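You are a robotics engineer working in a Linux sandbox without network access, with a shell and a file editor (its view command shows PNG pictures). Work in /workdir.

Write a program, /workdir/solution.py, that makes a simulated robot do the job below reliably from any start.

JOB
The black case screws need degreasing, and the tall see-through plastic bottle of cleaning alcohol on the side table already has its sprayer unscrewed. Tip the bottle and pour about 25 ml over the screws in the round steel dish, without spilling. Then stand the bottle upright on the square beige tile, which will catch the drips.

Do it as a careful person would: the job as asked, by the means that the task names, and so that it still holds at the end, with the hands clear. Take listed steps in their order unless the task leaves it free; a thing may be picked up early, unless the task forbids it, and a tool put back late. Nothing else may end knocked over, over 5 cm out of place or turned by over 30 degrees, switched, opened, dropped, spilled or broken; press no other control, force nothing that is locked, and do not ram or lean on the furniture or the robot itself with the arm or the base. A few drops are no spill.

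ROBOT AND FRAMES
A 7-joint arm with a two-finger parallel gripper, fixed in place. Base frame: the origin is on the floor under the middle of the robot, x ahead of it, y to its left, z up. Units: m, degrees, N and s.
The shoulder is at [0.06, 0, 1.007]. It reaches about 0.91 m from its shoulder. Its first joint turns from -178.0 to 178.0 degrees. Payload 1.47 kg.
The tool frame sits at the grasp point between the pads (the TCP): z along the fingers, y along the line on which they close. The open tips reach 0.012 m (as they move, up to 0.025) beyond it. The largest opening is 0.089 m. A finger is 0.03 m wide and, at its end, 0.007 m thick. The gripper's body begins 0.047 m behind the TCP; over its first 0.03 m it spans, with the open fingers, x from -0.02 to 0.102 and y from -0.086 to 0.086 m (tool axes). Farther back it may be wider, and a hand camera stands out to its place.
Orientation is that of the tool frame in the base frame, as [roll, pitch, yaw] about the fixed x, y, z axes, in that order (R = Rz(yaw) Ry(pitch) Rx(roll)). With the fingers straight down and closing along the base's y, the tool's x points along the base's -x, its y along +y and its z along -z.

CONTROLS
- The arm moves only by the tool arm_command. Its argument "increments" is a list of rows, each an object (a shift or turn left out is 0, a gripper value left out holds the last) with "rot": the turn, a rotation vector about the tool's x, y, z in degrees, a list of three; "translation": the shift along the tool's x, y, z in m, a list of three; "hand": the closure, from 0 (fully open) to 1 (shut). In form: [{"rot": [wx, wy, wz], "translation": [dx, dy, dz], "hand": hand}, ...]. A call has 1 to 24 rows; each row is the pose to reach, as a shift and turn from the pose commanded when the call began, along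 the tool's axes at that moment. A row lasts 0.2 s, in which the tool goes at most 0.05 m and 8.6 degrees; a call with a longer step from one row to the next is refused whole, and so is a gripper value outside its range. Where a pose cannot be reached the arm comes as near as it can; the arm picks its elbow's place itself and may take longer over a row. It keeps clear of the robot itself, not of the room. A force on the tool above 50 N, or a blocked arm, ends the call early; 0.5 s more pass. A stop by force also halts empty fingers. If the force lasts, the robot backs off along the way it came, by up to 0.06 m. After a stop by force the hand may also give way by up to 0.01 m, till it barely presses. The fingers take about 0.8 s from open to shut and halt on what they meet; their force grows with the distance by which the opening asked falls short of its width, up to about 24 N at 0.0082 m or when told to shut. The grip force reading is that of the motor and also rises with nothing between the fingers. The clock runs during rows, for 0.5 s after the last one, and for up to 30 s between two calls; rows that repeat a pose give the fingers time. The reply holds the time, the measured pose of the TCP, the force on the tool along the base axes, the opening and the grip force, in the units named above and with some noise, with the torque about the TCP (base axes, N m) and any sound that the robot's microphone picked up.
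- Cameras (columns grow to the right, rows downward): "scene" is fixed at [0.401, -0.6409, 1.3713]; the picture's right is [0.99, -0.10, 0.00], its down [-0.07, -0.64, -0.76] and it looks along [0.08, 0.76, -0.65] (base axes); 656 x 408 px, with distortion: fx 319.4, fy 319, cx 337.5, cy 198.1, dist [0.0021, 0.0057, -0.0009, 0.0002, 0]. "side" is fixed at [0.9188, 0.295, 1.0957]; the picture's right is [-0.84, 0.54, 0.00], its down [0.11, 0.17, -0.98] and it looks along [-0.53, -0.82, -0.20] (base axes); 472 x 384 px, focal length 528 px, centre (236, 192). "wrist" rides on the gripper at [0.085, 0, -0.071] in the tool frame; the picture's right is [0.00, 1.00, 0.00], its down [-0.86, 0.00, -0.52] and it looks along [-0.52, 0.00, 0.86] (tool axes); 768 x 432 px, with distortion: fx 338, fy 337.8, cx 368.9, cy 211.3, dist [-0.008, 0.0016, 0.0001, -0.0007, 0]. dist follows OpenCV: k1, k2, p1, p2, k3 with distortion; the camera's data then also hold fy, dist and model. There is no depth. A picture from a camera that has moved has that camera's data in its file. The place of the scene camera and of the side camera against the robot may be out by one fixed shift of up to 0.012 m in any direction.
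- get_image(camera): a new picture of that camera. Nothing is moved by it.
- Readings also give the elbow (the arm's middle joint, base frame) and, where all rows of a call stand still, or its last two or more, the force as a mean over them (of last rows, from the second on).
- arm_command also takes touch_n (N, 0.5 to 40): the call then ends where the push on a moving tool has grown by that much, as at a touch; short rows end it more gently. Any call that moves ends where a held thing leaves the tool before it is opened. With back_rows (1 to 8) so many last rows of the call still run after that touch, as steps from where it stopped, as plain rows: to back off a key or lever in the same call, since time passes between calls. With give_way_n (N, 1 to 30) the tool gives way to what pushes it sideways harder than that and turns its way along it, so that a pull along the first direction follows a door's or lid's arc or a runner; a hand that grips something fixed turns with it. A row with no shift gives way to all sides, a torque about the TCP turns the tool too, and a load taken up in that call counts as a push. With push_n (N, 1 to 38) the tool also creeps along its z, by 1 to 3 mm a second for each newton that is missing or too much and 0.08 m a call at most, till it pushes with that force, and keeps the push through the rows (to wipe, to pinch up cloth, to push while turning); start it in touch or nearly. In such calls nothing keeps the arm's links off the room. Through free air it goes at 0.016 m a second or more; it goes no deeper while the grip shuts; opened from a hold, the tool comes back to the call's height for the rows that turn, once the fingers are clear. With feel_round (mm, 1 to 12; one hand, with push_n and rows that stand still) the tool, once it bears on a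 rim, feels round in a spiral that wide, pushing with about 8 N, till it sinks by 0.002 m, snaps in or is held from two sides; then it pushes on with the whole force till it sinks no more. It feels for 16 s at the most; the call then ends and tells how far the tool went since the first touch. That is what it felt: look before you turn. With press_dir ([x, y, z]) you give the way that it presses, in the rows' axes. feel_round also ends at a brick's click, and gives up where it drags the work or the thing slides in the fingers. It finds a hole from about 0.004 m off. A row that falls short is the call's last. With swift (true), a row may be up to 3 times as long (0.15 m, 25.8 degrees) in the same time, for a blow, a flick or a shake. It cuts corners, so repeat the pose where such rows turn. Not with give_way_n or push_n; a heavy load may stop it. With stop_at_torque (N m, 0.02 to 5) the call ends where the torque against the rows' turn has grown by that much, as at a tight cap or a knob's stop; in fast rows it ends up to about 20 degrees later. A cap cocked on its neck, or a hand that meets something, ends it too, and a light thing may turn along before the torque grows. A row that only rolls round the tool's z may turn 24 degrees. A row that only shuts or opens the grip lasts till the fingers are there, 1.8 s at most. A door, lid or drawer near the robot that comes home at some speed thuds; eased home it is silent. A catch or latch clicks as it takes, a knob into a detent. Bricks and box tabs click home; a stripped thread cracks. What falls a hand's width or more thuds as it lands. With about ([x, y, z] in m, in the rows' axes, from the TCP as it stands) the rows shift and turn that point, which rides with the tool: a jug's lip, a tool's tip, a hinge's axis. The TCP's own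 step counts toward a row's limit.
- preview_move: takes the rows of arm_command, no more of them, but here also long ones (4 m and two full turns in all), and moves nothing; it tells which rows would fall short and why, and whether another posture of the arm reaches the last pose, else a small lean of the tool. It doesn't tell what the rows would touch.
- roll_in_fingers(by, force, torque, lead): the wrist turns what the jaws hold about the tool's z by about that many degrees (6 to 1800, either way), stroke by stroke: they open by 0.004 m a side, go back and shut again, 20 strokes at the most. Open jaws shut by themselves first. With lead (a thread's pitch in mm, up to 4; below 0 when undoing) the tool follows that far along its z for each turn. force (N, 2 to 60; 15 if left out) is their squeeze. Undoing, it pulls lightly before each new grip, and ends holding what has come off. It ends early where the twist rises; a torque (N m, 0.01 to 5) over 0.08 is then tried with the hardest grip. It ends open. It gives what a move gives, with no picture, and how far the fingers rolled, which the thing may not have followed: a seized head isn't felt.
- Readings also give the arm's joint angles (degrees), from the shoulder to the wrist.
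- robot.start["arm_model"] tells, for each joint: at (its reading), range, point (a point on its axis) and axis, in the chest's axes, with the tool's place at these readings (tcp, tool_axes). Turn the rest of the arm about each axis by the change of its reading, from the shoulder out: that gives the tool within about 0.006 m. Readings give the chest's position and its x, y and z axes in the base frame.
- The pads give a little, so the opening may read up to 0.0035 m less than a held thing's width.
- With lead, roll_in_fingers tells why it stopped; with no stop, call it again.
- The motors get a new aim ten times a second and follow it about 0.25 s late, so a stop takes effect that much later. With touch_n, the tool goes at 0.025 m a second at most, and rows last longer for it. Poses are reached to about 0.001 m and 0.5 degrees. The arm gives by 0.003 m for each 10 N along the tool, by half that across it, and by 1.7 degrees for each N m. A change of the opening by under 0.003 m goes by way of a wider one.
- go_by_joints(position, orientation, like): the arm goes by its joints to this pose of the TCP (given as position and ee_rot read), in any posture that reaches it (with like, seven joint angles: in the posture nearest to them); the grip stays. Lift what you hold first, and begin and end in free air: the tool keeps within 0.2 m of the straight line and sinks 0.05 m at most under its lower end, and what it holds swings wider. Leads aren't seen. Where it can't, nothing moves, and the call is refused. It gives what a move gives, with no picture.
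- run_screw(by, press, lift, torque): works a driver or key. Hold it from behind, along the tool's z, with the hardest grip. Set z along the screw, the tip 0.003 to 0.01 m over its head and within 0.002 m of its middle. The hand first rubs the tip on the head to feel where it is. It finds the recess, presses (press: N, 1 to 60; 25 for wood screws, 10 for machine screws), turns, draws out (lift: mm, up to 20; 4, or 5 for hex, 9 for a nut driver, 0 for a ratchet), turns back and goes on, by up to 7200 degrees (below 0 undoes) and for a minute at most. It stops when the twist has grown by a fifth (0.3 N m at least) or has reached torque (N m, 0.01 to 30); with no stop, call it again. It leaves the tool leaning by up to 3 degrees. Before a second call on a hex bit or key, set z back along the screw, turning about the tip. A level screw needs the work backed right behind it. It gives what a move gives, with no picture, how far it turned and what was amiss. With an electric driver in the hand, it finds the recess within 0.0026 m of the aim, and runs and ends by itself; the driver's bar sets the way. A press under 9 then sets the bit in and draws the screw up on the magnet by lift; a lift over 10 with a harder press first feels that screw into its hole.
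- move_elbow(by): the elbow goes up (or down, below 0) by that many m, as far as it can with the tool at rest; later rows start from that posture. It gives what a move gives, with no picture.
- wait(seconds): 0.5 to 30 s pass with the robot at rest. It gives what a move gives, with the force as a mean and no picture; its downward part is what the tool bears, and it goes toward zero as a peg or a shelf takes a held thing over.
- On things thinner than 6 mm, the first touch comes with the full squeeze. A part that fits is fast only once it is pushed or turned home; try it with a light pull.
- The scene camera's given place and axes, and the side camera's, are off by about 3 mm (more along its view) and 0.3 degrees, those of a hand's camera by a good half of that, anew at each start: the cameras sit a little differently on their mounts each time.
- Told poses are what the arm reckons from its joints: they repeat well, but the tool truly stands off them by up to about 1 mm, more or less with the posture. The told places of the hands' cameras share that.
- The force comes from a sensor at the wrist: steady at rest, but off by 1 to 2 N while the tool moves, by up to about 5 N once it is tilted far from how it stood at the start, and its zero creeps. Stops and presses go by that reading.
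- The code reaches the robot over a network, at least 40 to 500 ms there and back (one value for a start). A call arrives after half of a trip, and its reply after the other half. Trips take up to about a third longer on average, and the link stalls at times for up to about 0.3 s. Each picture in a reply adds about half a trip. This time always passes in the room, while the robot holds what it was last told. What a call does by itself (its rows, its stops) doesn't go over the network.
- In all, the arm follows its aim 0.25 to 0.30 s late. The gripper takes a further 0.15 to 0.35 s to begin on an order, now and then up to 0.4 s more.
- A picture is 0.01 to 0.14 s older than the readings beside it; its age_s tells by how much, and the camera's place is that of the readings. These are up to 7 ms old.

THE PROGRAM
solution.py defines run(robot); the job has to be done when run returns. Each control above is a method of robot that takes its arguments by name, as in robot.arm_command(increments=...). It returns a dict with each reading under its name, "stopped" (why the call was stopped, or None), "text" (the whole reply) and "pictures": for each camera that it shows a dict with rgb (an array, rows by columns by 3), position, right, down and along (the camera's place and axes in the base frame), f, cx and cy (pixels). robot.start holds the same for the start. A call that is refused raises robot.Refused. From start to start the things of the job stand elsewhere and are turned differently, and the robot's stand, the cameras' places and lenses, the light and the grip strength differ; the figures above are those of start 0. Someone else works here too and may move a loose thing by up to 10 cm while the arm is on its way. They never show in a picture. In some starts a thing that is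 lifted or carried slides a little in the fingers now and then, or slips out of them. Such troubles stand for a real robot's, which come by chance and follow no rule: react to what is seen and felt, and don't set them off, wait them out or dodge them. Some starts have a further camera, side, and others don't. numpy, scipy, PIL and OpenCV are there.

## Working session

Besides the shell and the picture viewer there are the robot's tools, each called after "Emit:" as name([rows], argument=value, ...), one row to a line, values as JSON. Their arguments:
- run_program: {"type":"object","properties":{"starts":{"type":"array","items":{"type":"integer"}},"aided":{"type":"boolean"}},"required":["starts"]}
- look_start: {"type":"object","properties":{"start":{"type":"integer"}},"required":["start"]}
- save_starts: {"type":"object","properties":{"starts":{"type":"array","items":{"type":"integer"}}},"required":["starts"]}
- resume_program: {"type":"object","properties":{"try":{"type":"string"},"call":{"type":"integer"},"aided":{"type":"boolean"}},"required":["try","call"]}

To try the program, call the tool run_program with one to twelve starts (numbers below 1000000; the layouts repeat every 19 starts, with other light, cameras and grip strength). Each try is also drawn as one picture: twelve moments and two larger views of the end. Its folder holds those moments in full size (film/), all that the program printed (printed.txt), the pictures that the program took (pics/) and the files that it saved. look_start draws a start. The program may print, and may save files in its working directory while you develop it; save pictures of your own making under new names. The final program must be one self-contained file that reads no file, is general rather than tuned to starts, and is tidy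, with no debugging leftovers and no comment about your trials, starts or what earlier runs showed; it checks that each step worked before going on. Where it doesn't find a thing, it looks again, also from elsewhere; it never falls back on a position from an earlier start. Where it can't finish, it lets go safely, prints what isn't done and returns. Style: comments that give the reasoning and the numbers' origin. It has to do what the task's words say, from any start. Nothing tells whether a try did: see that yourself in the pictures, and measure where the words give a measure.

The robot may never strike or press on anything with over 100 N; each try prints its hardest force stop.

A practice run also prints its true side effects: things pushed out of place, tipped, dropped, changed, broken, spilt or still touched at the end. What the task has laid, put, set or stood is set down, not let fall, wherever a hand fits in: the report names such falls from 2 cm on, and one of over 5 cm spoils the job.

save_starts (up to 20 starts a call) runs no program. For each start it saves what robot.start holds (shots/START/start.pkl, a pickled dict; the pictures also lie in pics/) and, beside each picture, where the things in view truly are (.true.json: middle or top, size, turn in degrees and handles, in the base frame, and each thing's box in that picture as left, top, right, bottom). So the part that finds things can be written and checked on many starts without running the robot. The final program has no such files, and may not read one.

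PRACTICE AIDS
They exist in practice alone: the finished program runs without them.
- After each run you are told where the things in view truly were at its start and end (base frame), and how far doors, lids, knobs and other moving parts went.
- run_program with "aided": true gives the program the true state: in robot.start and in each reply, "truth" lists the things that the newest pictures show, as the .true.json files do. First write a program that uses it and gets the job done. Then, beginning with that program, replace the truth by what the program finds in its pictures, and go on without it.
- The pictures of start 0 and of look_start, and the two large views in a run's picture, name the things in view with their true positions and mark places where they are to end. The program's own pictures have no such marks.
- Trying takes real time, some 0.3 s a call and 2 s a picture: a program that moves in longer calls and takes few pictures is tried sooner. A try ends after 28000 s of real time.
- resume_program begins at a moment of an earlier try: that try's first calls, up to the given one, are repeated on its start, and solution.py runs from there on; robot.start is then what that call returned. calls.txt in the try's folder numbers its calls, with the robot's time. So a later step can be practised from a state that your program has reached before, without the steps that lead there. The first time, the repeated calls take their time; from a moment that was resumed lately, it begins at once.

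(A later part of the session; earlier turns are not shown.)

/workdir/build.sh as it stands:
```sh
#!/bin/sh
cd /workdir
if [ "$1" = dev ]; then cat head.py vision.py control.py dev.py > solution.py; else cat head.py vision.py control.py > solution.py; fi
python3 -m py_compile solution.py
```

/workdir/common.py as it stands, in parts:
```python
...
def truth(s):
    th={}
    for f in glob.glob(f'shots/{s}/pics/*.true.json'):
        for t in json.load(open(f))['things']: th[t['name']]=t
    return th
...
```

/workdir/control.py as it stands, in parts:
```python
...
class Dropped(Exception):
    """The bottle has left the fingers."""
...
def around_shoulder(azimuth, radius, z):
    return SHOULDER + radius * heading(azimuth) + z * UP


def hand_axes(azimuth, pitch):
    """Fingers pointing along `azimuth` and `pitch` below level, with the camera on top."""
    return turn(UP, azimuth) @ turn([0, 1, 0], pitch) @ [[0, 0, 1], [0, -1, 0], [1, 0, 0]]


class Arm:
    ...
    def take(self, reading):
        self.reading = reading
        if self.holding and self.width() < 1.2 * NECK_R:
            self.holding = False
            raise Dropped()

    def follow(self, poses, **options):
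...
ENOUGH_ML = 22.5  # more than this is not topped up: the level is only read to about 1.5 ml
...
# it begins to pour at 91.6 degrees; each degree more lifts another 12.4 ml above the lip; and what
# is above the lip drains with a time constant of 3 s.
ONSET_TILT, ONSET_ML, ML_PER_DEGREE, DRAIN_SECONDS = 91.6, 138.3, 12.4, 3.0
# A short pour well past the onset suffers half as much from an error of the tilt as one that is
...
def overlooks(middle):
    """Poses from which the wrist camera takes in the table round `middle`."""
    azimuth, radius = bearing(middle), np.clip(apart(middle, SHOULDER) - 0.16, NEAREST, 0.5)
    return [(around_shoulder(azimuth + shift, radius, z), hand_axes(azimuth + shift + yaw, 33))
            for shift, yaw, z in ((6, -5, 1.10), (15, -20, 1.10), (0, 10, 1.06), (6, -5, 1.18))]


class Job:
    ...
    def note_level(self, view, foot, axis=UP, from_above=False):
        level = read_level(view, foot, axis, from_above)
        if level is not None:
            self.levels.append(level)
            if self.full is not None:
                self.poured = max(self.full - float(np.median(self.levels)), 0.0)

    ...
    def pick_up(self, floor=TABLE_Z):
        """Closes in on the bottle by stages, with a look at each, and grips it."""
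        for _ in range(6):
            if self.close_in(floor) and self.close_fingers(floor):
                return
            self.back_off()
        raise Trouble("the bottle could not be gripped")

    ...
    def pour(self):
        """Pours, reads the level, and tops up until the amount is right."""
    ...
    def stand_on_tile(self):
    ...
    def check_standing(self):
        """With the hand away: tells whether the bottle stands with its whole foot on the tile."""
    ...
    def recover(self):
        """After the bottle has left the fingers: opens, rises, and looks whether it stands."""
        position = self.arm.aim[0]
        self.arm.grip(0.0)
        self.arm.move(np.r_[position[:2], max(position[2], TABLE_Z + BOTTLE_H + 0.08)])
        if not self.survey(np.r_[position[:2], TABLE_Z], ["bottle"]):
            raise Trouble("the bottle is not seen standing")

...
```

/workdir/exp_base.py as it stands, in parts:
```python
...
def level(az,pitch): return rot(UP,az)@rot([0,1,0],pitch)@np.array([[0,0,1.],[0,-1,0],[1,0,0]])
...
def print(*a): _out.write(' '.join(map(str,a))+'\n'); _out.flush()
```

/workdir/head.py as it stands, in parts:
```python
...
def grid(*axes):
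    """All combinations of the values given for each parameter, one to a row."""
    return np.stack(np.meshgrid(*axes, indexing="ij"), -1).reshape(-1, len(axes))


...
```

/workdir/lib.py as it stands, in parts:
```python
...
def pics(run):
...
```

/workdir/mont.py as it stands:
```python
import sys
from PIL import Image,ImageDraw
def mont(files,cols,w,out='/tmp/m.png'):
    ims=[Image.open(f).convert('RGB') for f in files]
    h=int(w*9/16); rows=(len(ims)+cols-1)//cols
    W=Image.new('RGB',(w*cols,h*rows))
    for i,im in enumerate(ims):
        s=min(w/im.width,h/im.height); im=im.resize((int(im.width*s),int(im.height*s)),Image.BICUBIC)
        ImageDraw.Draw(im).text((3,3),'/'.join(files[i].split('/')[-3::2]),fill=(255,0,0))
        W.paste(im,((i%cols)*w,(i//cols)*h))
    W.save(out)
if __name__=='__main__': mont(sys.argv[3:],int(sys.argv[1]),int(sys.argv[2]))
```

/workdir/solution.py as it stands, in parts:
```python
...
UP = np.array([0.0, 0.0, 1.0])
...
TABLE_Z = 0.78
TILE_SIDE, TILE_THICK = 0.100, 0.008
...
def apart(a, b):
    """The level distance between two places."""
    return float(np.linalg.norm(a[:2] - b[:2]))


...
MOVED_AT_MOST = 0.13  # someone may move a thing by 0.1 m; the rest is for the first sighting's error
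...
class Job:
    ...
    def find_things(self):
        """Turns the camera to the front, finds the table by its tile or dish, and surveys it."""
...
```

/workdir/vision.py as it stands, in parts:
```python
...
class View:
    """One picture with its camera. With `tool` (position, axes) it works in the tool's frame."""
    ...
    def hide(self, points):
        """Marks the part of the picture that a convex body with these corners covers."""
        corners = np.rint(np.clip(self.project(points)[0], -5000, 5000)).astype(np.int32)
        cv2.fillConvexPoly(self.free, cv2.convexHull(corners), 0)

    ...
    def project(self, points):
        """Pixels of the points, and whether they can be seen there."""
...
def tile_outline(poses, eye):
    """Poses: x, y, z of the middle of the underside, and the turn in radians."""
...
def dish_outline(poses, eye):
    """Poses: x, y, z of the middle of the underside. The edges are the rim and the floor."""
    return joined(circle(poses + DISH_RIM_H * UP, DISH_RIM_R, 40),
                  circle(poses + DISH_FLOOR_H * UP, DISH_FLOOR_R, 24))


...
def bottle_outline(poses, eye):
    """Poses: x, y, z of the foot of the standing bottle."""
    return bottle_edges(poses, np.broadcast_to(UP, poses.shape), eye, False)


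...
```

View /tmp/m.png

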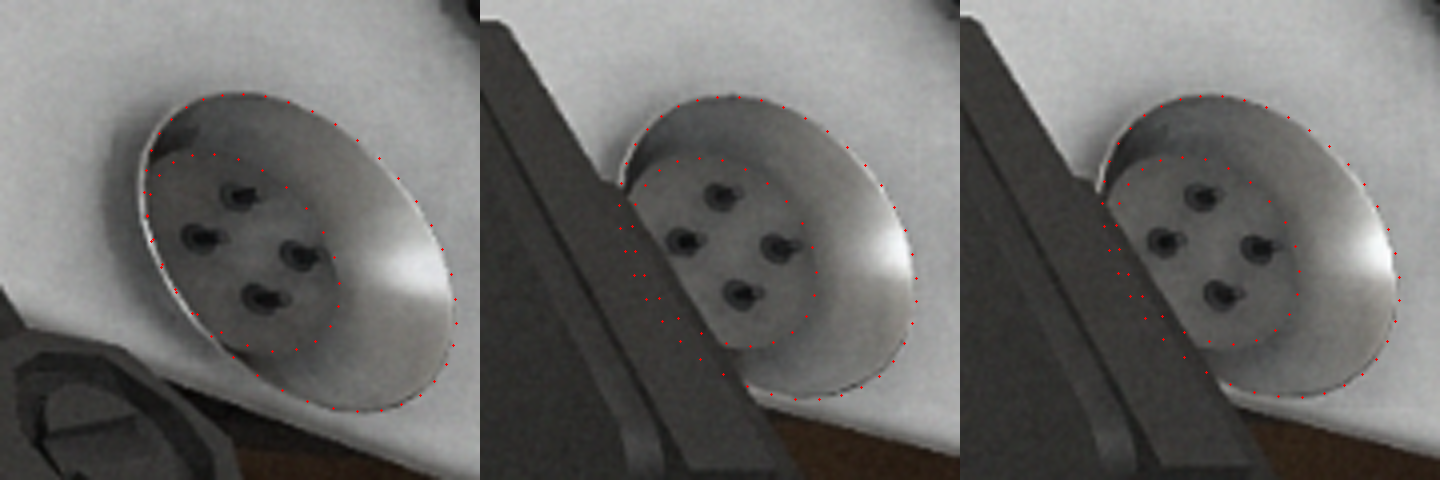

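```bash
cd /workdir && python3 - <<'E'
s=open('/workdir/control.py').read()
def rep(a,b):
    global s
    assert s.count(a)==1,(s.count(a),a)
    s=s.replace(a,b)
rep('''    """Poses from which the wrist camera takes in the table round `middle`."""''','''    """Poses from which the wrist camera takes in the table round `middle`. The fingers hide a
    different part from each; the steep one shows what lies right under the hand."""''')
rep('''    return [(around_shoulder(azimuth + shift, radius, z), hand_axes(azimuth + shift + yaw, 33))
            for shift, yaw, z in ((6, -5, 1.10), (15, -20, 1.10), (0, 10, 1.06), (6, -5, 1.18))]
''','''    return [(around_shoulder(azimuth + shift, radius, z), hand_axes(azimuth + shift + yaw, pitch))
            for shift, yaw, z, pitch in ((6, -5, 1.10, 33), (6, -15, 1.12, 58), (15, -20, 1.10, 33),
                                         (0, 10, 1.06, 33))]
''')
open('/workdir/control.py','w').write(s)
E
cat > t_cover7.py <<'E'
from lib import *
exec(open('control.py').read())
who,p,tool,K,last=[x for x in pics('022_start27')][0]
base=View(p,tool); half=0.0444
finger = np.vstack([grid([-0.016, 0.016], [half, half + 0.008], [0.015]),grid([-0.02, 0.02], [half, half + 0.02], [-0.047])])
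for side in(-1,1): base.hide(finger*[1,side,1])
for s in range(19):
    t=truth(s); P={n:np.r_[t[k]['centre'][:2],.78] for n,k in(('dish','screw dish'),('tile','ceramic tile'),('bottle','spray bottle'))}
    out=[]
    for anchor in('dish','tile'):
        for n in P:
            v=[]
            for pos,ax in overlooks(P[anchor]):
                O={'dish':lambda:dish_outline(P[n][None],None),'tile':lambda:tile_outline(np.r_[P[n],.78][None],None),'bottle':lambda:bottle_outline(P[n][None],pos+ax@base.origin)}[n]()[0][0]
                v.append(min(9,int(10*base.project((O-pos)@ax)[1].mean())))
            out.append(anchor[0]+'>'+n[0]+' '+''.join(map(str,v)))
    print(s,'  '.join(out))
E
python3 t_cover7.py
```

```text
0 d>d 9999  d>t 9999  d>b 9399  t>d 6996  t>t 9999  t>b 9399
1 d>d 9999  d>t 9999  d>b 9199  t>d 2965  t>t 9999  t>b 9399
2 d>d 9999  d>t 9999  d>b 9399  t>d 6995  t>t 9999  t>b 9399
3 d>d 9999  d>t 9999  d>b 9399  t>d 5966  t>t 9999  t>b 9399
4 d>d 9999  d>t 9999  d>b 9085  t>d 9999  t>t 9799  t>b 9089
5 d>d 9999  d>t 9999  d>b 9098  t>d 4994  t>t 9999  t>b 9299
6 d>d 9999  d>t 9999  d>b 9399  t>d 7995  t>t 9999  t>b 9399
7 d>d 9999  d>t 9998  d>b 9699  t>d 5994  t>t 9999  t>b 9699
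8 d>d 9999  d>t 9999  d>b 9299  t>d 9999  t>t 9999  t>b 9299
9 d>d 9999  d>t 9999  d>b 9599  t>d 5966  t>t 9999  t>b 9699
10 d>d 9999  d>t 9999  d>b 9399  t>d 6995  t>t 9999  t>b 9399
11 d>d 9999  d>t 9999  d>b 9299  t>d 5994  t>t 9999  t>b 9399
12 d>d 9999  d>t 9999  d>b 9199  t>d 5967  t>t 9999  t>b 9399
13 d>d 9999  d>t 8998  d>b 9699  t>d 0944  t>t 9999  t>b 9699
14 d>d 9999  d>t 9999  d>b 9399  t>d 7997  t>t 9999  t>b 9399
15 d>d 9999  d>t 6997  d>b 9799  t>d 0942  t>t 9999  t>b 9699
16 d>d 9999  d>t 9999  d>b 9399  t>d 6966  t>t 9999  t>b 9399
17 d>d 9999  d>t 9999  d>b 9099  t>d 5995  t>t 9999  t>b 9299
18 d>d 9999  d>t 7999  d>b 9499  t>d 5992  t>t 9999  t>b 9399
```

```bash
cd /workdir && cat > exp9.py <<'E'
# practice only: the tile as anchor, and the first survey picture ignored for the dish
_s=Job.sight; _n=[0]
def _sight(self,name,view,middle=None,radius=MOVED_AT_MOST):
    if name=='dish':
        _n[0]+=1
        if _n[0]<=2: return False
    return _s(self,name,view,middle,radius)
Job.sight=_sight
def _do(self):
    self.find_things(); print({k:v[:2].round(3).tolist() for k,v in self.places.items()})
Job.do=_do
E
./build.sh dev && cat exp9.py >> solution.py
```

```text
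(no output)
```

Emit:
run_program(starts=[53,51,42,58], aided=true)

```text
start 53: the program ran to its end; ended at 15 s after 8 calls; force stops 0; side effects: none; picture: runs/026_start53/film.png
truly, at the start (base frame, m): spray bottle middle [0.537, -0.424, 0.865], turned 135.0 degrees; screw dish middle [0.368, -0.322, 0.793], turned 55.0 degrees; ceramic tile middle [0.544, -0.233, 0.784], turned 135.0 degrees; back cover screw middle [0.376, -0.311, 0.79], turned 55.0 degrees; back cover screw middle [0.356, -0.314, 0.79], turned 55.0 degrees; back cover screw middle [0.379, -0.33, 0.79], turned 55.0 degrees; back cover screw middle [0.36, -0.334, 0.79], turned 55.0 degrees
truly, at the end (base frame, m): spray bottle middle [0.537, -0.424, 0.865], turned 135.0 degrees; screw dish middle [0.368, -0.322, 0.793], turned 55.0 degrees; ceramic tile middle [0.544, -0.233, 0.784], turned 135.0 degrees; back cover screw middle [0.376, -0.311, 0.79], turned 55.0 degrees; back cover screw middle [0.356, -0.314, 0.79], turned 55.0 degrees; back cover screw middle [0.379, -0.33, 0.79], turned 55.0 degrees; back cover screw middle [0.36, -0.334, 0.79], turned 55.0 degrees; black plug middle [0.374, -0.446, 0.801], turned -45.0 degrees
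{'tile': [0.544, -0.232], 'bottle': [0.537, -0.424], 'dish': [0.367, -0.318]}
Poured 0.0 ml of the 25 ml asked for; the bottle is not on the tile.

start 51: the program ran to its end; ended at 15 s after 8 calls; force stops 0; side effects: none; picture: runs/026_start51/film.png
truly, at the start (base frame, m): spray bottle middle [0.537, -0.424, 0.865], turned 135.0 degrees; screw dish middle [0.394, -0.317, 0.793], turned -109.0 degrees; ceramic tile middle [0.544, -0.233, 0.784], turned 135.0 degrees; back cover screw middle [0.381, -0.313, 0.79], turned -109.0 degrees; back cover screw middle [0.399, -0.304, 0.79], turned -109.0 degrees; back cover screw middle [0.389, -0.331, 0.79], turned -109.0 degrees; back cover screw middle [0.407, -0.322, 0.79], turned -109.0 degrees; black plug middle [0.374, -0.446, 0.801], turned -45.0 degrees; black mains lead middle [0.29, -0.416, 0.787]; travel adaptor middle [0.409, -0.481, 0.807], turned -45.0 degrees; appliance connector middle [0.293, -0.484, 0.785], turned 135.0 degrees; wire reel middle [0.448, -0.538, 0.806], turned 145.0 degrees
truly, at the end (base frame, m): spray bottle middle [0.537, -0.424, 0.865], turned 135.0 degrees; screw dish middle [0.394, -0.317, 0.793], turned -109.0 degrees; ceramic tile middle [0.544, -0.233, 0.784], turned 135.0 degrees; back cover screw middle [0.399, -0.304, 0.79], turned -109.0 degrees; back cover screw middle [0.381, -0.313, 0.79], turned -109.0 degrees; back cover screw middle [0.407, -0.322, 0.79], turned -109.0 degrees; back cover screw middle [0.389, -0.331, 0.79], turned -109.0 degrees; black plug middle [0.374, -0.446, 0.801], turned -45.0 degrees
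{'tile': [0.546, -0.235], 'bottle': [0.538, -0.427], 'dish': [0.393, -0.317]}
Poured 0.0 ml of the 25 ml asked for; the bottle is not on the tile.

start 42: the program ran to its end; ended at 25 s after 9 calls; force stops 0; side effects: none; picture: runs/026_start42/film.png
truly, at the start (base frame, m): spray bottle middle [0.13, -0.88, 0.865], turned 90.0 degrees; screw dish middle [0.091, -0.691, 0.793], turned 68.0 degrees; ceramic tile middle [0.27, -0.75, 0.784], turned 90.0 degrees
truly, at the end (base frame, m): spray bottle middle [0.13, -0.88, 0.865], turned 90.0 degrees; screw dish middle [0.091, -0.691, 0.793], turned 68.0 degrees; ceramic tile middle [0.27, -0.75, 0.784], turned 90.0 degrees; back cover screw middle [0.096, -0.678, 0.79], turned 68.0 degrees; back cover screw middle [0.104, -0.696, 0.79], turned 68.0 degrees; back cover screw middle [0.078, -0.686, 0.79], turned 68.0 degrees; back cover screw middle [0.086, -0.704, 0.79], turned 68.0 degrees
truly, parts that move: spray head slides from 0 (shut) to 5 (open) mm: -0 at the start, -0 to -0 on the way, -0 at the end; torch button slides from 0 (shut) to 2 (open) mm: -0 at the start, -0 to -0 on the way, -0 at the end
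{'dish': [0.093, -0.689], 'tile': [0.271, -0.752], 'bottle': [0.132, -0.881]}
Poured 0.0 ml of the 25 ml asked for; the bottle is not on the tile.

start 58: the program ran to its end; ended at 14 s after 8 calls; force stops 0; side effects: none; picture: runs/026_start58/film.png
truly, at the start (base frame, m): spray bottle middle [0.643, -0.46, 0.865], turned 135.0 degrees; screw dish middle [0.513, -0.341, 0.793], turned -143.0 degrees; ceramic tile middle [0.651, -0.269, 0.784], turned 135.0 degrees; back cover screw middle [0.505, -0.33, 0.79], turned -143.0 degrees; back cover screw middle [0.525, -0.332, 0.79], turned -143.0 degrees; back cover screw middle [0.502, -0.349, 0.79], turned -143.0 degrees; back cover screw middle [0.522, -0.352, 0.79], turned -143.0 degrees; black mains lead middle [0.396, -0.451, 0.787]; black plug middle [0.48, -0.481, 0.801], turned -45.0 degrees; travel adaptor middle [0.515, -0.516, 0.807], turned -45.0 degrees; appliance connector middle [0.399, -0.52, 0.785], turned 135.0 degrees; wire reel middle [0.554, -0.574, 0.806], turned 145.0 degrees
truly, at the end (base frame, m): spray bottle middle [0.643, -0.46, 0.865], turned 135.0 degrees; screw dish middle [0.513, -0.341, 0.793], turned -143.0 degrees; ceramic tile middle [0.651, -0.269, 0.784], turned 135.0 degrees; back cover screw middle [0.505, -0.33, 0.79], turned -143.0 degrees; back cover screw middle [0.525, -0.332, 0.79], turned -143.0 degrees; back cover screw middle [0.502, -0.349, 0.79], turned -143.0 degrees; back cover screw middle [0.522, -0.352, 0.79], turned -143.0 degrees
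{'tile': [0.652, -0.27], 'bottle': [0.645, -0.462], 'dish': [0.513, -0.341]}
Poured 0.0 ml of the 25 ml asked for; the bottle is not on the tile.
```

```bash
cd /workdir && for d in runs/026*; do echo $d; grep -E "##|survey [0-9]" $d/notes.txt | cut -c1-130; done
```

```text
runs/026_start42
   ## tile (array([ 0.5281, -0.1405,  0.7798,  0.0126]), 0.45) 0.5s
   ## tile (array([ 0.2716, -0.7496,  0.7793, -0.001 ]), 0.83) 0.4s
8 find_things>survey 1 t 24.4 [0.245, -0.4654, 1.1006] F [-2.6, -0.5, 2.6] w 0.0888 [-80 -26  12 148  -2   0   9] 
   ## dish (array([ 0.093 , -0.6891,  0.78  ]), 0.58) 0.5s
   ## tile (array([ 0.2714, -0.7518,  0.7763, -0.0008]), 0.79) 0.4s
   ## bottle (array([ 0.1315, -0.881 ,  0.7784]), 0.57) 0.9s
runs/026_start51
   ## tile (array([ 0.5447, -0.2364,  0.774 ,  0.7805]), 0.79) 0.5s
5 find_things>survey 1 t 10.6 [0.4549, -0.1436, 1.0998] F [-0.1, 0.5, -0.1] w 0.0888 [-26 -45   7 161  -2   7   8] 
   ## tile (array([ 0.5456, -0.2349,  0.7736,  0.7812]), 0.81) 0.4s
   ## bottle (array([ 0.5377, -0.4266,  0.7756]), 0.55) 0.7s
7 find_things>survey 6 t 14.3 [0.4547, -0.1436, 1.1204] F [0.1, 0.2, -0.1] w 0.0888 [-31 -35  12 135  -2  49  16] 
   ## dish (array([ 0.3927, -0.317 ,  0.78  ]), 0.79) 0.5s
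runs/026_start53
   ## tile (array([ 0.5444, -0.2331,  0.7727,  0.7843]), 0.83) 0.5s
5 find_things>survey 1 t 10.7 [0.4556, -0.1416, 1.1003] F [-0.1, 0.1, 0.3] w 0.0887 [-26 -45   8 161  -1   7   8] 
   ## tile (array([ 0.5445, -0.2324,  0.7727,  0.7847]), 0.84) 0.4s
   ## bottle (array([ 0.537 , -0.4237,  0.7749]), 0.57) 0.7s
7 find_things>survey 6 t 14.4 [0.455, -0.1411, 1.12] F [-0.1, 0.1, 0.2] w 0.0887 [-32 -35  13 135  -1  49  16] 
   ## dish (array([ 0.367 , -0.3178,  0.78  ]), 0.74) 0.5s
runs/026_start58
   ## tile (array([ 0.6517, -0.2699,  0.7774,  0.7889]), 0.83) 0.5s
5 find_things>survey 1 t 9.8 [0.5253, -0.1558, 1.1002] F [0.0, -0.3, 0.2] w 0.0888 [-31 -28  12 150  -2   1   8] 
   ## tile (array([ 0.6521, -0.2698,  0.7761,  0.7837]), 0.85) 0.4s
   ## bottle (array([ 0.6453, -0.4621,  0.7768]), 0.61) 0.7s
7 find_things>survey 6 t 13.5 [0.5244, -0.1558, 1.1197] F [-0.5, 0.0, 0.0] w 0.0888 [-36 -21  18 124  -3  46  17] 
   ## dish (array([ 0.513 , -0.3406,  0.78  ]), 0.9) 0.5s
```

```bash
cd /workdir && python3 - <<'E'
from lib import *
from mont import mont
f=[]
for r in('025_start41','025_start46','025_start50'):
    f+=[p['file'] for who,p,*_ in pics(r) if who.endswith('pour_once>steady_at>watch_grip')][:1]
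for r in('025_start41','025_start46','025_start50'):
    f+=[p['file'] for who,p,*_ in pics(r) if who.endswith('pour_once>watch_grip')][:1]
mont(f,3,600)
E
```

```text
(no output)
```

View /tmp/m.png

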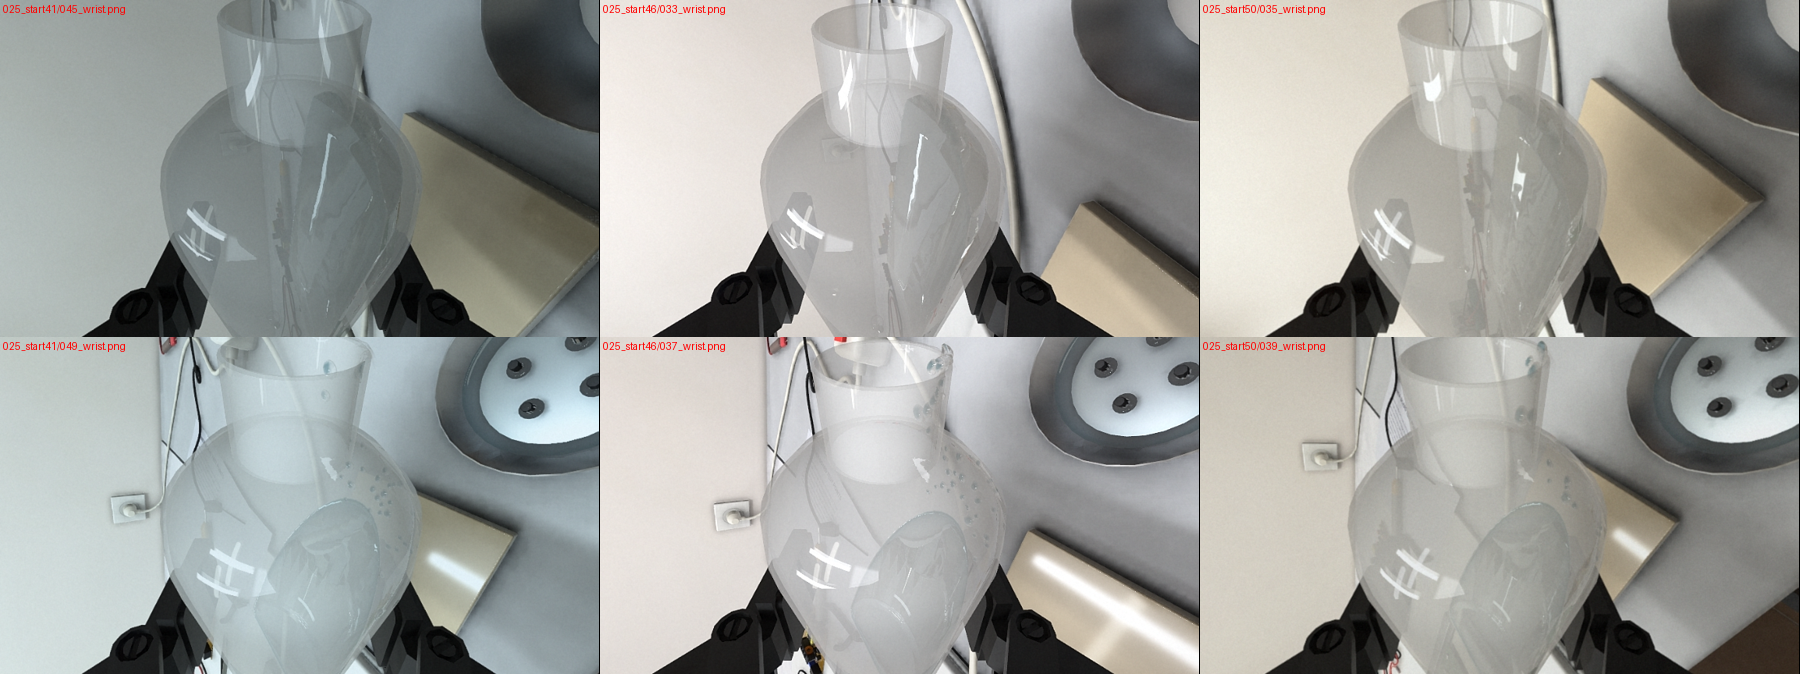

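```bash
cd /workdir && python3 - <<'E'
s=open('/workdir/control.py').read()
s=s.replace("time constant of 3 s.","time constant of 2.9 s.").replace("91.6, 138.3, 12.4, 3.0","91.6, 138.3, 12.4, 2.9")
open('/workdir/control.py','w').write(s)
E
./build.sh; awk 'length>100{print FILENAME":"FNR": "length": "$0}' head.py vision.py control.py; python3 -m pyflakes solution.py 2>&1 | head; sed -n '/^class Job/,$p' control.py | sed -n '1,75p'; sed -n '/def look_past_bottle/,$p' control.py
```

```text
control.py:154: 101: MOVED_AT_MOST = 0.13  # someone may move a thing by 0.1 m; the rest is for the first sighting's error
control.py:218: 102:         in_dish = name != "dish" and "dish" in self.places and apart(pose, self.places["dish"]) < 0.05
control.py:477: 102:         """With the bottle half tipped: follows the dish if it has moved. Tells whether all is set."""
control.py:490: 103:         """Looks from higher up, and if need be from farther off. Ends raised, and tipped as it was."""
python3.13: No module named pyflakes
class Job:
    def __init__(self, robot):
        self.arm = Arm(robot)
        self.places = {}       # where each thing was last seen to stand
        self.held = None       # the bottle's pose in the hand, as the camera sees it
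        self.first_held = self.true_axis = self.foot_error = None  # noted on closing the fingers
        self.levels = []       # readings of the liquid's level since the last pour, in ml
        self.full, self.poured = None, 0.0
        self.on_tile = False

    # ----- looking

    def view(self, picture=None):
        """A view of the room, without the parts that the fingers and the held bottle cover."""
        view = View(picture or self.arm.picture())
        position, axes = self.arm.pose()
        half = self.arm.width() / 2
        # The corners of a finger, from its tip back to the knuckle.
        finger = np.vstack([grid([-0.016, 0.016], [half, half + 0.008], [0.015]),
                            grid([-0.02, 0.02], [half, half + 0.02], [-0.047])])
        for side in (-1, 1):
            view.hide(position + (finger * [1, side, 1]) @ axes.T)
        if self.arm.holding:
            outline = held_outline(self.held[None], axes.T @ (view.origin - position))[0][0]
            view.hide(position + outline @ axes.T)
        return view

    def sight(self, name, view, middle=None, radius=MOVED_AT_MOST):
        """Looks for a thing round `middle`, or where it last was, and notes its place if found."""
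        find, anywhere, in_place = FINDERS[name]
        last = self.places.get(name)
        pose, fit = find(view, last if middle is None else middle, radius)
        if pose is None:
            return False
        stayed = last is not None and apart(pose, last) < 0.008
        in_dish = name != "dish" and "dish" in self.places and apart(pose, self.places["dish"]) < 0.05
        if fit < (in_place if stayed else anywhere) or in_dish:
            return False
        self.places[name] = np.r_[pose[:2], TABLE_Z]
        if name == "bottle":
            self.seen_foot = pose
        return True

    def note_level(self, view, foot, axis=UP, from_above=False):
        level = read_level(view, foot, axis, from_above)
        if level is not None:
            self.levels.append(level)
            if self.full is not None:
                self.poured = max(self.full - float(np.median(self.levels)), 0.0)

    def find_things(self):
        """Turns the camera to the front, finds the table by its tile or dish, and surveys it."""
        arm = self.arm
        # Swinging round the shoulder to straight ahead keeps clear of furniture at the side.
        position, axes = arm.aim
        begin = np.array([bearing(position), apart(position, SHOULDER), position[2]])
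        way = np.linspace(begin, [0, NEAREST, 1.13], int(abs(begin[0]) / 5) + 5)[1:]
        arm.go([(around_shoulder(*place), axes) for place in way])
        arm.change_posture(around_shoulder(0, 0.45, 1.12), hand_axes(-25, 30))
        for azimuth in (0, -20, -40, -60, -30, 0, 25, 50):
            axes = hand_axes(azimuth + (25 if azimuth > 0 else -25), 30)
            way = arm.line(around_shoulder(azimuth, 0.45, 1.12), axes)
            if len(way) > 1 and not arm.follow(way, touch_n=10):
                continue
            view = self.view()
            middle = view.origin + 0.3 * unit(view.axes[2] * [1, 1, 0])
            if self.sight("dish", view, middle, 0.6) or self.sight("tile", view, middle, 0.6):
                # A sighting from afar only says where to look; the survey has to find all anew.
                _, anchor = self.places.popitem()
                arm.change_posture(*overlooks(anchor)[0])
                if self.survey(anchor, ("dish", "tile", "bottle")):
                    return
                self.places.clear()
        raise Trouble("the dish, the tile and the bottle were not all found")

    def look_past_bottle(self, name, left, z, yaw, pitch):
        """The held bottle fills the middle of the picture. So the hand goes to the `left` of the
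        thing's last place and nods, which shows that place beside the bottle."""
        place = self.places[name]
        distance = apart(place, SHOULDER)
        azimuth = bearing(place) + np.degrees(np.arcsin(min(left / distance, 1)))
        radius = max(distance * np.cos(np.radians(azimuth - bearing(place))) - 0.03, NEAREST + 0.02)
        self.arm.move(around_shoulder(azimuth, radius, z), hand_axes(azimuth + yaw, pitch),
                      step=0.02, twist=3)
        return self.sight(name, self.view(self.watch_grip()[0]))

    def search_holding(self, name):
        """These three looks together show all that lies within 0.1 m of the thing's last place.
        They are taken from the left, as tall furniture stands on the right."""
        looks = (0.34, 1.05, -30, 45), (0.34, 1.0, -15, 45), (0.18, 1.0, -30, 45)
        if not any(self.look_past_bottle(name, *look) for look in looks):
            raise Trouble(f"the {name} was not found again")

    def put_down(self, place):
        """Lowers the bottle from above `place`, and lets go once it is felt and seen to stand at
        that height. Tells whether it did."""
        arm, touched = self.arm, False
        for _ in range(5):
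            self.watch_grip()
            gap = self.foot()[2] - place[2]
            if touched and abs(gap) < TILE_THICK / 2 and self.tilt() < 3:
                self.places["bottle"] = np.r_[self.foot()[:2], TABLE_Z]
                arm.grip(0.0)
                self.back_off()
                return True
            height = float(np.clip(gap, 0.006, 0.012))
            self.carry(place, height, step=0.01)
            # 2.5 N is just above the force reading's noise while the arm moves.
            way = arm.line(arm.aim[0] - (height + 0.006) * UP, step=0.002)
            touched = not arm.follow(way, touch_n=2.5)
        return False

    def put_back(self):
        if not self.put_down(self.places["bottle"]):
            raise Trouble("the bottle did not come to stand on the table")

    def lift_securely(self):
        """Ends with the bottle upright just above its place, in a grip that is good for pouring,
        and with its level known. After a slip, or where glare hides the level, it is stood down
        and gripped anew; on that way it is seen from the side, where the level is clearest."""
        for _ in range(10):
            if not self.arm.holding:
                self.pick_up()
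            self.carry(self.places["bottle"], CARRY_HEIGHT, step=0.01)
            picture, _ = self.watch_grip()
            if not self.grip_is_poor():
                if self.tilt() > 1.5:
                    continue
                self.note_level(View(picture), *self.seen_foot_and_axis(), from_above=True)
                if self.levels:
                    return
            self.put_back()
        raise Trouble("the bottle keeps slipping, or its level cannot be read")

    # ----- pouring

    def pouring_pose(self, tilt):
        """The tool's pose on the way from upright over the bottle's place (0) to over the dish."""
        home, dish = self.places["bottle"], self.places["dish"]
        share = eased(tilt, 0, LOOK_TILT)
        azimuth = bearing(home) + share * (bearing(dish) + POUR_YAW - bearing(home))
        towards = heading(azimuth + POUR_SIDE)
        tipping = turn(np.cross(UP, towards), tilt)
        axes = tipping @ self.upright(azimuth + POUR_ROLL * eased(tilt, LOOK_TILT, ROLLED_AT_TILT))
        # The foot's lowest edge stays at its carrying height until the lip is down.
        sine, cosine = np.sin(np.radians(tilt)), np.cos(np.radians(tilt))
        lip_height = max(CARRY_HEIGHT + BOTTLE_H * cosine + (BODY_R - NECK_R) * sine, LIP_HEIGHT)
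        mouth = dish + lip_height * UP - LIP_SHORT * towards - NECK_R * tipping @ towards
        position = mouth - axes @ self.held[:3]
        start = home - self.upright(bearing(home)) @ self.held[:3]
        position[:2] = start[:2] + share * (position[:2] - start[:2])
        return position, axes

    def tip(self, begin, end, pace):
        """Tips the bottle by `pace` degrees a row, or slower where the way is long."""
        count = int(np.ceil(abs(end - begin) / pace))
        way = [self.pouring_pose(tilt) for tilt in np.linspace(begin, end, max(count, 1) + 1)]
        self.arm.go(self.arm.line(*way[0], step=0.015, twist=3)[:-1] + way[1:])

    def steady_at(self, tilt):
        """With the bottle tipped that far: makes up for any slip. Returns a picture that shows
        none, or None if the grip will not do."""
        for _ in range(3):
            picture, slipped = self.watch_grip()
            if self.grip_is_poor():
                break
            if not slipped:
                return picture
            self.arm.move(*self.pouring_pose(tilt), step=0.01, twist=2)
        return None

    def aim_at_dish(self):
        """With the bottle half tipped: follows the dish if it has moved. Tells whether all is set."""
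        for _ in range(3):
            picture, aimed_at = self.steady_at(LOOK_TILT), self.places["dish"]
            if picture is None:
                break
            if not self.sight("dish", self.view(picture)):
                self.search_for_dish()
            self.arm.move(*self.pouring_pose(LOOK_TILT), step=0.015)
            if apart(self.places["dish"], aimed_at) < 0.01:
                return True
        return False

    def search_for_dish(self):
        """Looks from higher up, and if need be from farther off. Ends raised, and tipped as it was."""
        position, axes = self.arm.aim
        self.arm.move(position + 0.1 * UP, axes)
        if not self.sight("dish", self.view()):
            self.search_holding("dish")
            self.arm.move(position + 0.1 * UP, axes, step=0.02, twist=3)

    def pour_once(self):
        """Pours what is missing into the dish, and brings the bottle back upright. A bad slip or
        a dish that keeps moving puts a stop to it before anything flows."""
        onset = onset_tilt(self.full - self.poured)
        brink = onset - BRINK_AHEAD
        self.tip(0, LOOK_TILT, 3)
        if self.aim_at_dish():
            self.tip(LOOK_TILT, brink, 1.5)
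            if self.steady_at(brink) is not None:
                # The loaded arm misses a commanded tilt by a few tenths of a degree; its reading
                # tells by how much. One call holds the whole pour, so the link cannot stretch it.
                top = onset + overtilt_for(WANTED_ML - self.poured) + brink - self.tilt()
                ramp = np.arange(top, brink, -POUR_PACE)
                self.levels = []
                self.arm.go([self.pouring_pose(tilt)
                             for tilt in np.r_[ramp[::-1], [top] * POUR_ROWS, ramp[1:], brink]])
            # The lip stays over the dish on the way back and during the look, for the last drops.
            self.tip(brink, LOOK_TILT, 2)
            self.watch_grip()
        self.tip(LOOK_TILT, 0, 3)
        self.arm.wait(1.0)  # the liquid stops rocking

    def pour(self):
        """Pours, reads the level, and tops up until the amount is right."""
        for _ in range(10):
            self.lift_securely()
            if self.full is None:
                self.full = float(np.median(self.levels))
            if self.poured > ENOUGH_ML:
                return
            self.pour_once()
        raise Trouble("the amount could not be reached")

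    # ----- standing the bottle on the tile

    def stand_on_tile(self):
        for _ in range(3):
            self.carry(np.r_[self.foot()[:2], TABLE_Z], CARRY_HEIGHT)
            if not self.look_past_bottle("tile", -0.185, 0.95, 0, 37):
                self.search_holding("tile")
            self.carry(self.places["tile"], CARRY_HEIGHT)
            if self.put_down(self.places["tile"] + TILE_THICK * UP):
                return
        raise Trouble("the bottle did not come to stand on the tile")

    def check_standing(self):
        """With the hand away: tells whether the bottle stands with its whole foot on the tile."""
        for back, height, pitch in ((0.13, 0.17, 25), (0.16, 0.24, 35)):
            top = self.places["bottle"] + TILE_THICK * UP
            view = self.stand_off(top, back, height, pitch)
            if self.sight("bottle", view, top):
                break
        else:
            raise Trouble("the bottle is not seen standing")
        self.note_level(view, self.seen_foot)
        view.hide(bottle_outline(self.seen_foot[None], view.origin)[0][0])
        self.sight("tile", view)
        self.on_tile = apart(self.places["bottle"], self.places["tile"]) < TILE_SIDE / 2 - BODY_R
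        return self.on_tile

    # ----- the whole

    def recover(self):
        """After the bottle has left the fingers: opens, rises, and looks whether it stands."""
        position = self.arm.aim[0]
        self.arm.grip(0.0)
        self.arm.move(np.r_[position[:2], max(position[2], TABLE_Z + BOTTLE_H + 0.08)])
        if not self.survey(np.r_[position[:2], TABLE_Z], ["bottle"]):
            raise Trouble("the bottle is not seen standing")

    def do(self):
        self.find_things()
        floor = TABLE_Z
        for _ in range(4):
            try:
                if not self.arm.holding:
                    self.pick_up(floor)
                if self.poured <= ENOUGH_ML:
                    self.pour()
                self.stand_on_tile()
                if self.check_standing():
                    return
                floor = TABLE_Z + TILE_THICK / 2
            except Dropped:
                print("The bottle slipped out of the fingers.")
                self.recover()
        raise Trouble("the bottle does not stay on the tile")

    def let_go_safely(self):
        """Stands a bottle that is still held back where it came from."""
        if self.arm.holding:
            position = self.arm.aim[0]
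            self.arm.move(position + 0.08 * UP, self.upright(bearing(position)), step=0.01, twist=3)
            self.carry(self.places["bottle"], CARRY_HEIGHT)
            self.put_back()


def run(robot):
    job = Job(robot)
    try:
        job.do()
    except (Trouble, robot.Refused) as trouble:
        print(f"Not finished: {trouble}.")
        try:
            job.let_go_safely()
        except (Trouble, Dropped, robot.Refused) as more:
            print(f"The bottle could not be put back: {more or 'it slipped out'}.")
    print(f"Poured {job.poured:.1f} ml of the {WANTED_ML:.0f} ml asked for; "
          f"the bottle {'stands' if job.on_tile else 'is not'} on the tile.")
```

```bash
cd /workdir && python3 - <<'E'
s=open('/workdir/control.py').read()
def rep(a,b):
    global s
    assert s.count(a)==1,(s.count(a),a)
    s=s.replace(a,b)
rep("MOVED_AT_MOST = 0.13  # someone may move a thing by 0.1 m; the rest is for the first sighting's error",
    "MOVED_AT_MOST = 0.13  # someone may move a thing by 0.1 m; the rest is for the sighting's error")
rep("""        in_dish = name != "dish" and "dish" in self.places and apart(pose, self.places["dish"]) < 0.05
        if fit < (in_place if stayed else anywhere) or in_dish:
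            return False
""","""        if fit < (in_place if stayed else anywhere):
            return False
        # The dish's round edges can pass for a part of another thing.
        if name != "dish" and "dish" in self.places and apart(pose, self.places["dish"]) < 0.05:
            return False
""")
rep('''"""With the bottle half tipped: follows the dish if it has moved. Tells whether all is set."""''',
    '''"""With the bottle half tipped: follows a dish that has moved. Tells if all is set."""''')
rep('''"""Looks from higher up, and if need be from farther off. Ends raised, and tipped as it was."""''',
    '''"""Looks from higher up, then from farther off. Ends raised, and tipped as it was."""''')
rep("            raise Dropped()\n",'            raise Dropped("the bottle slipped out of the fingers")\n')
rep("""            print(f"The bottle could not be put back: {more or 'it slipped out'}.")""","""            print(f"Nor could the bottle be put back: {more}.")""")
rep("""        self.held = None       # the bottle's pose in the hand, as the camera sees it
""","""        self.seen_foot = None  # the bottle's foot as fitted in the picture that last showed it
        self.held = None       # the bottle's pose in the hand, as the camera sees it
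""")
rep("""        self.full, self.poured = None, 0.0
""","""        self.full = None       # the level before pouring
        self.poured = 0.0
""")
rep("""    def note_level(self, view, foot, axis=UP, from_above=False):
""","""    def note_level(self, view, foot, axis=UP, from_above=False):
        \"\"\"Adds a reading of the level. The median keeps one bad reading from counting.\"\"\"
""")
rep("""        floor = TABLE_Z
        for _ in range(4):
            try:
                if not self.arm.holding:
                    self.pick_up(floor)
                if self.poured <= ENOUGH_ML:
                    self.pour()
                self.stand_on_tile()
                if self.check_standing():
                    return
                floor = TABLE_Z + TILE_THICK / 2
            except Dropped:
                print("The bottle slipped out of the fingers.")
                self.recover()
""","""        dosed = False
        for _ in range(4):
            try:
                if dosed:
                    self.pick_up(TABLE_Z + TILE_THICK / 2)  # it may stand on or off the tile
                else:
                    self.pour()
                    dosed = True
                self.stand_on_tile()
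                if self.check_standing():
                    return
            except Dropped as mishap:
                print(f"Looking again: {mishap}.")
                self.recover()
""")
open('/workdir/control.py','w').write(s)
E
./build.sh; awk 'length>100{print FILENAME":"FNR": "length": "$0}' solution.py; python3 - <<'E'
import ast,re
src=open('/workdir/solution.py').read(); t=ast.parse(src)
names=[]
for n in ast.walk(t):
    if isinstance(n,(ast.FunctionDef,ast.ClassDef)): names.append(n.name)
for n in t.body:
    if isinstance(n,ast.Assign):
        for x in ast.walk(n.targets[0]):
            if isinstance(x,ast.Name): names.append(x.id)
print('unused',[n for n in names if len(re.findall(r'\b'+n+r'\b',src))<2])
print([l for l in src.splitlines() if re.search(r'truth|open\(|trial|start \d|debug',l)])
print([19*m+k for k,m in zip(range(19),[61,173,290,412,527,655,781,904,1033,1150,1278,1391,1519,1642,1760,1887,2013,2131,2259])])
E
wc -l solution.py
```

```text
unused []
[]
[1159, 3288, 5512, 7831, 10017, 12450, 14845, 17183, 19635, 21859, 24292, 26440, 28873, 31211, 33454, 35868, 38263, 40506, 42939]
1029 solution.py
```

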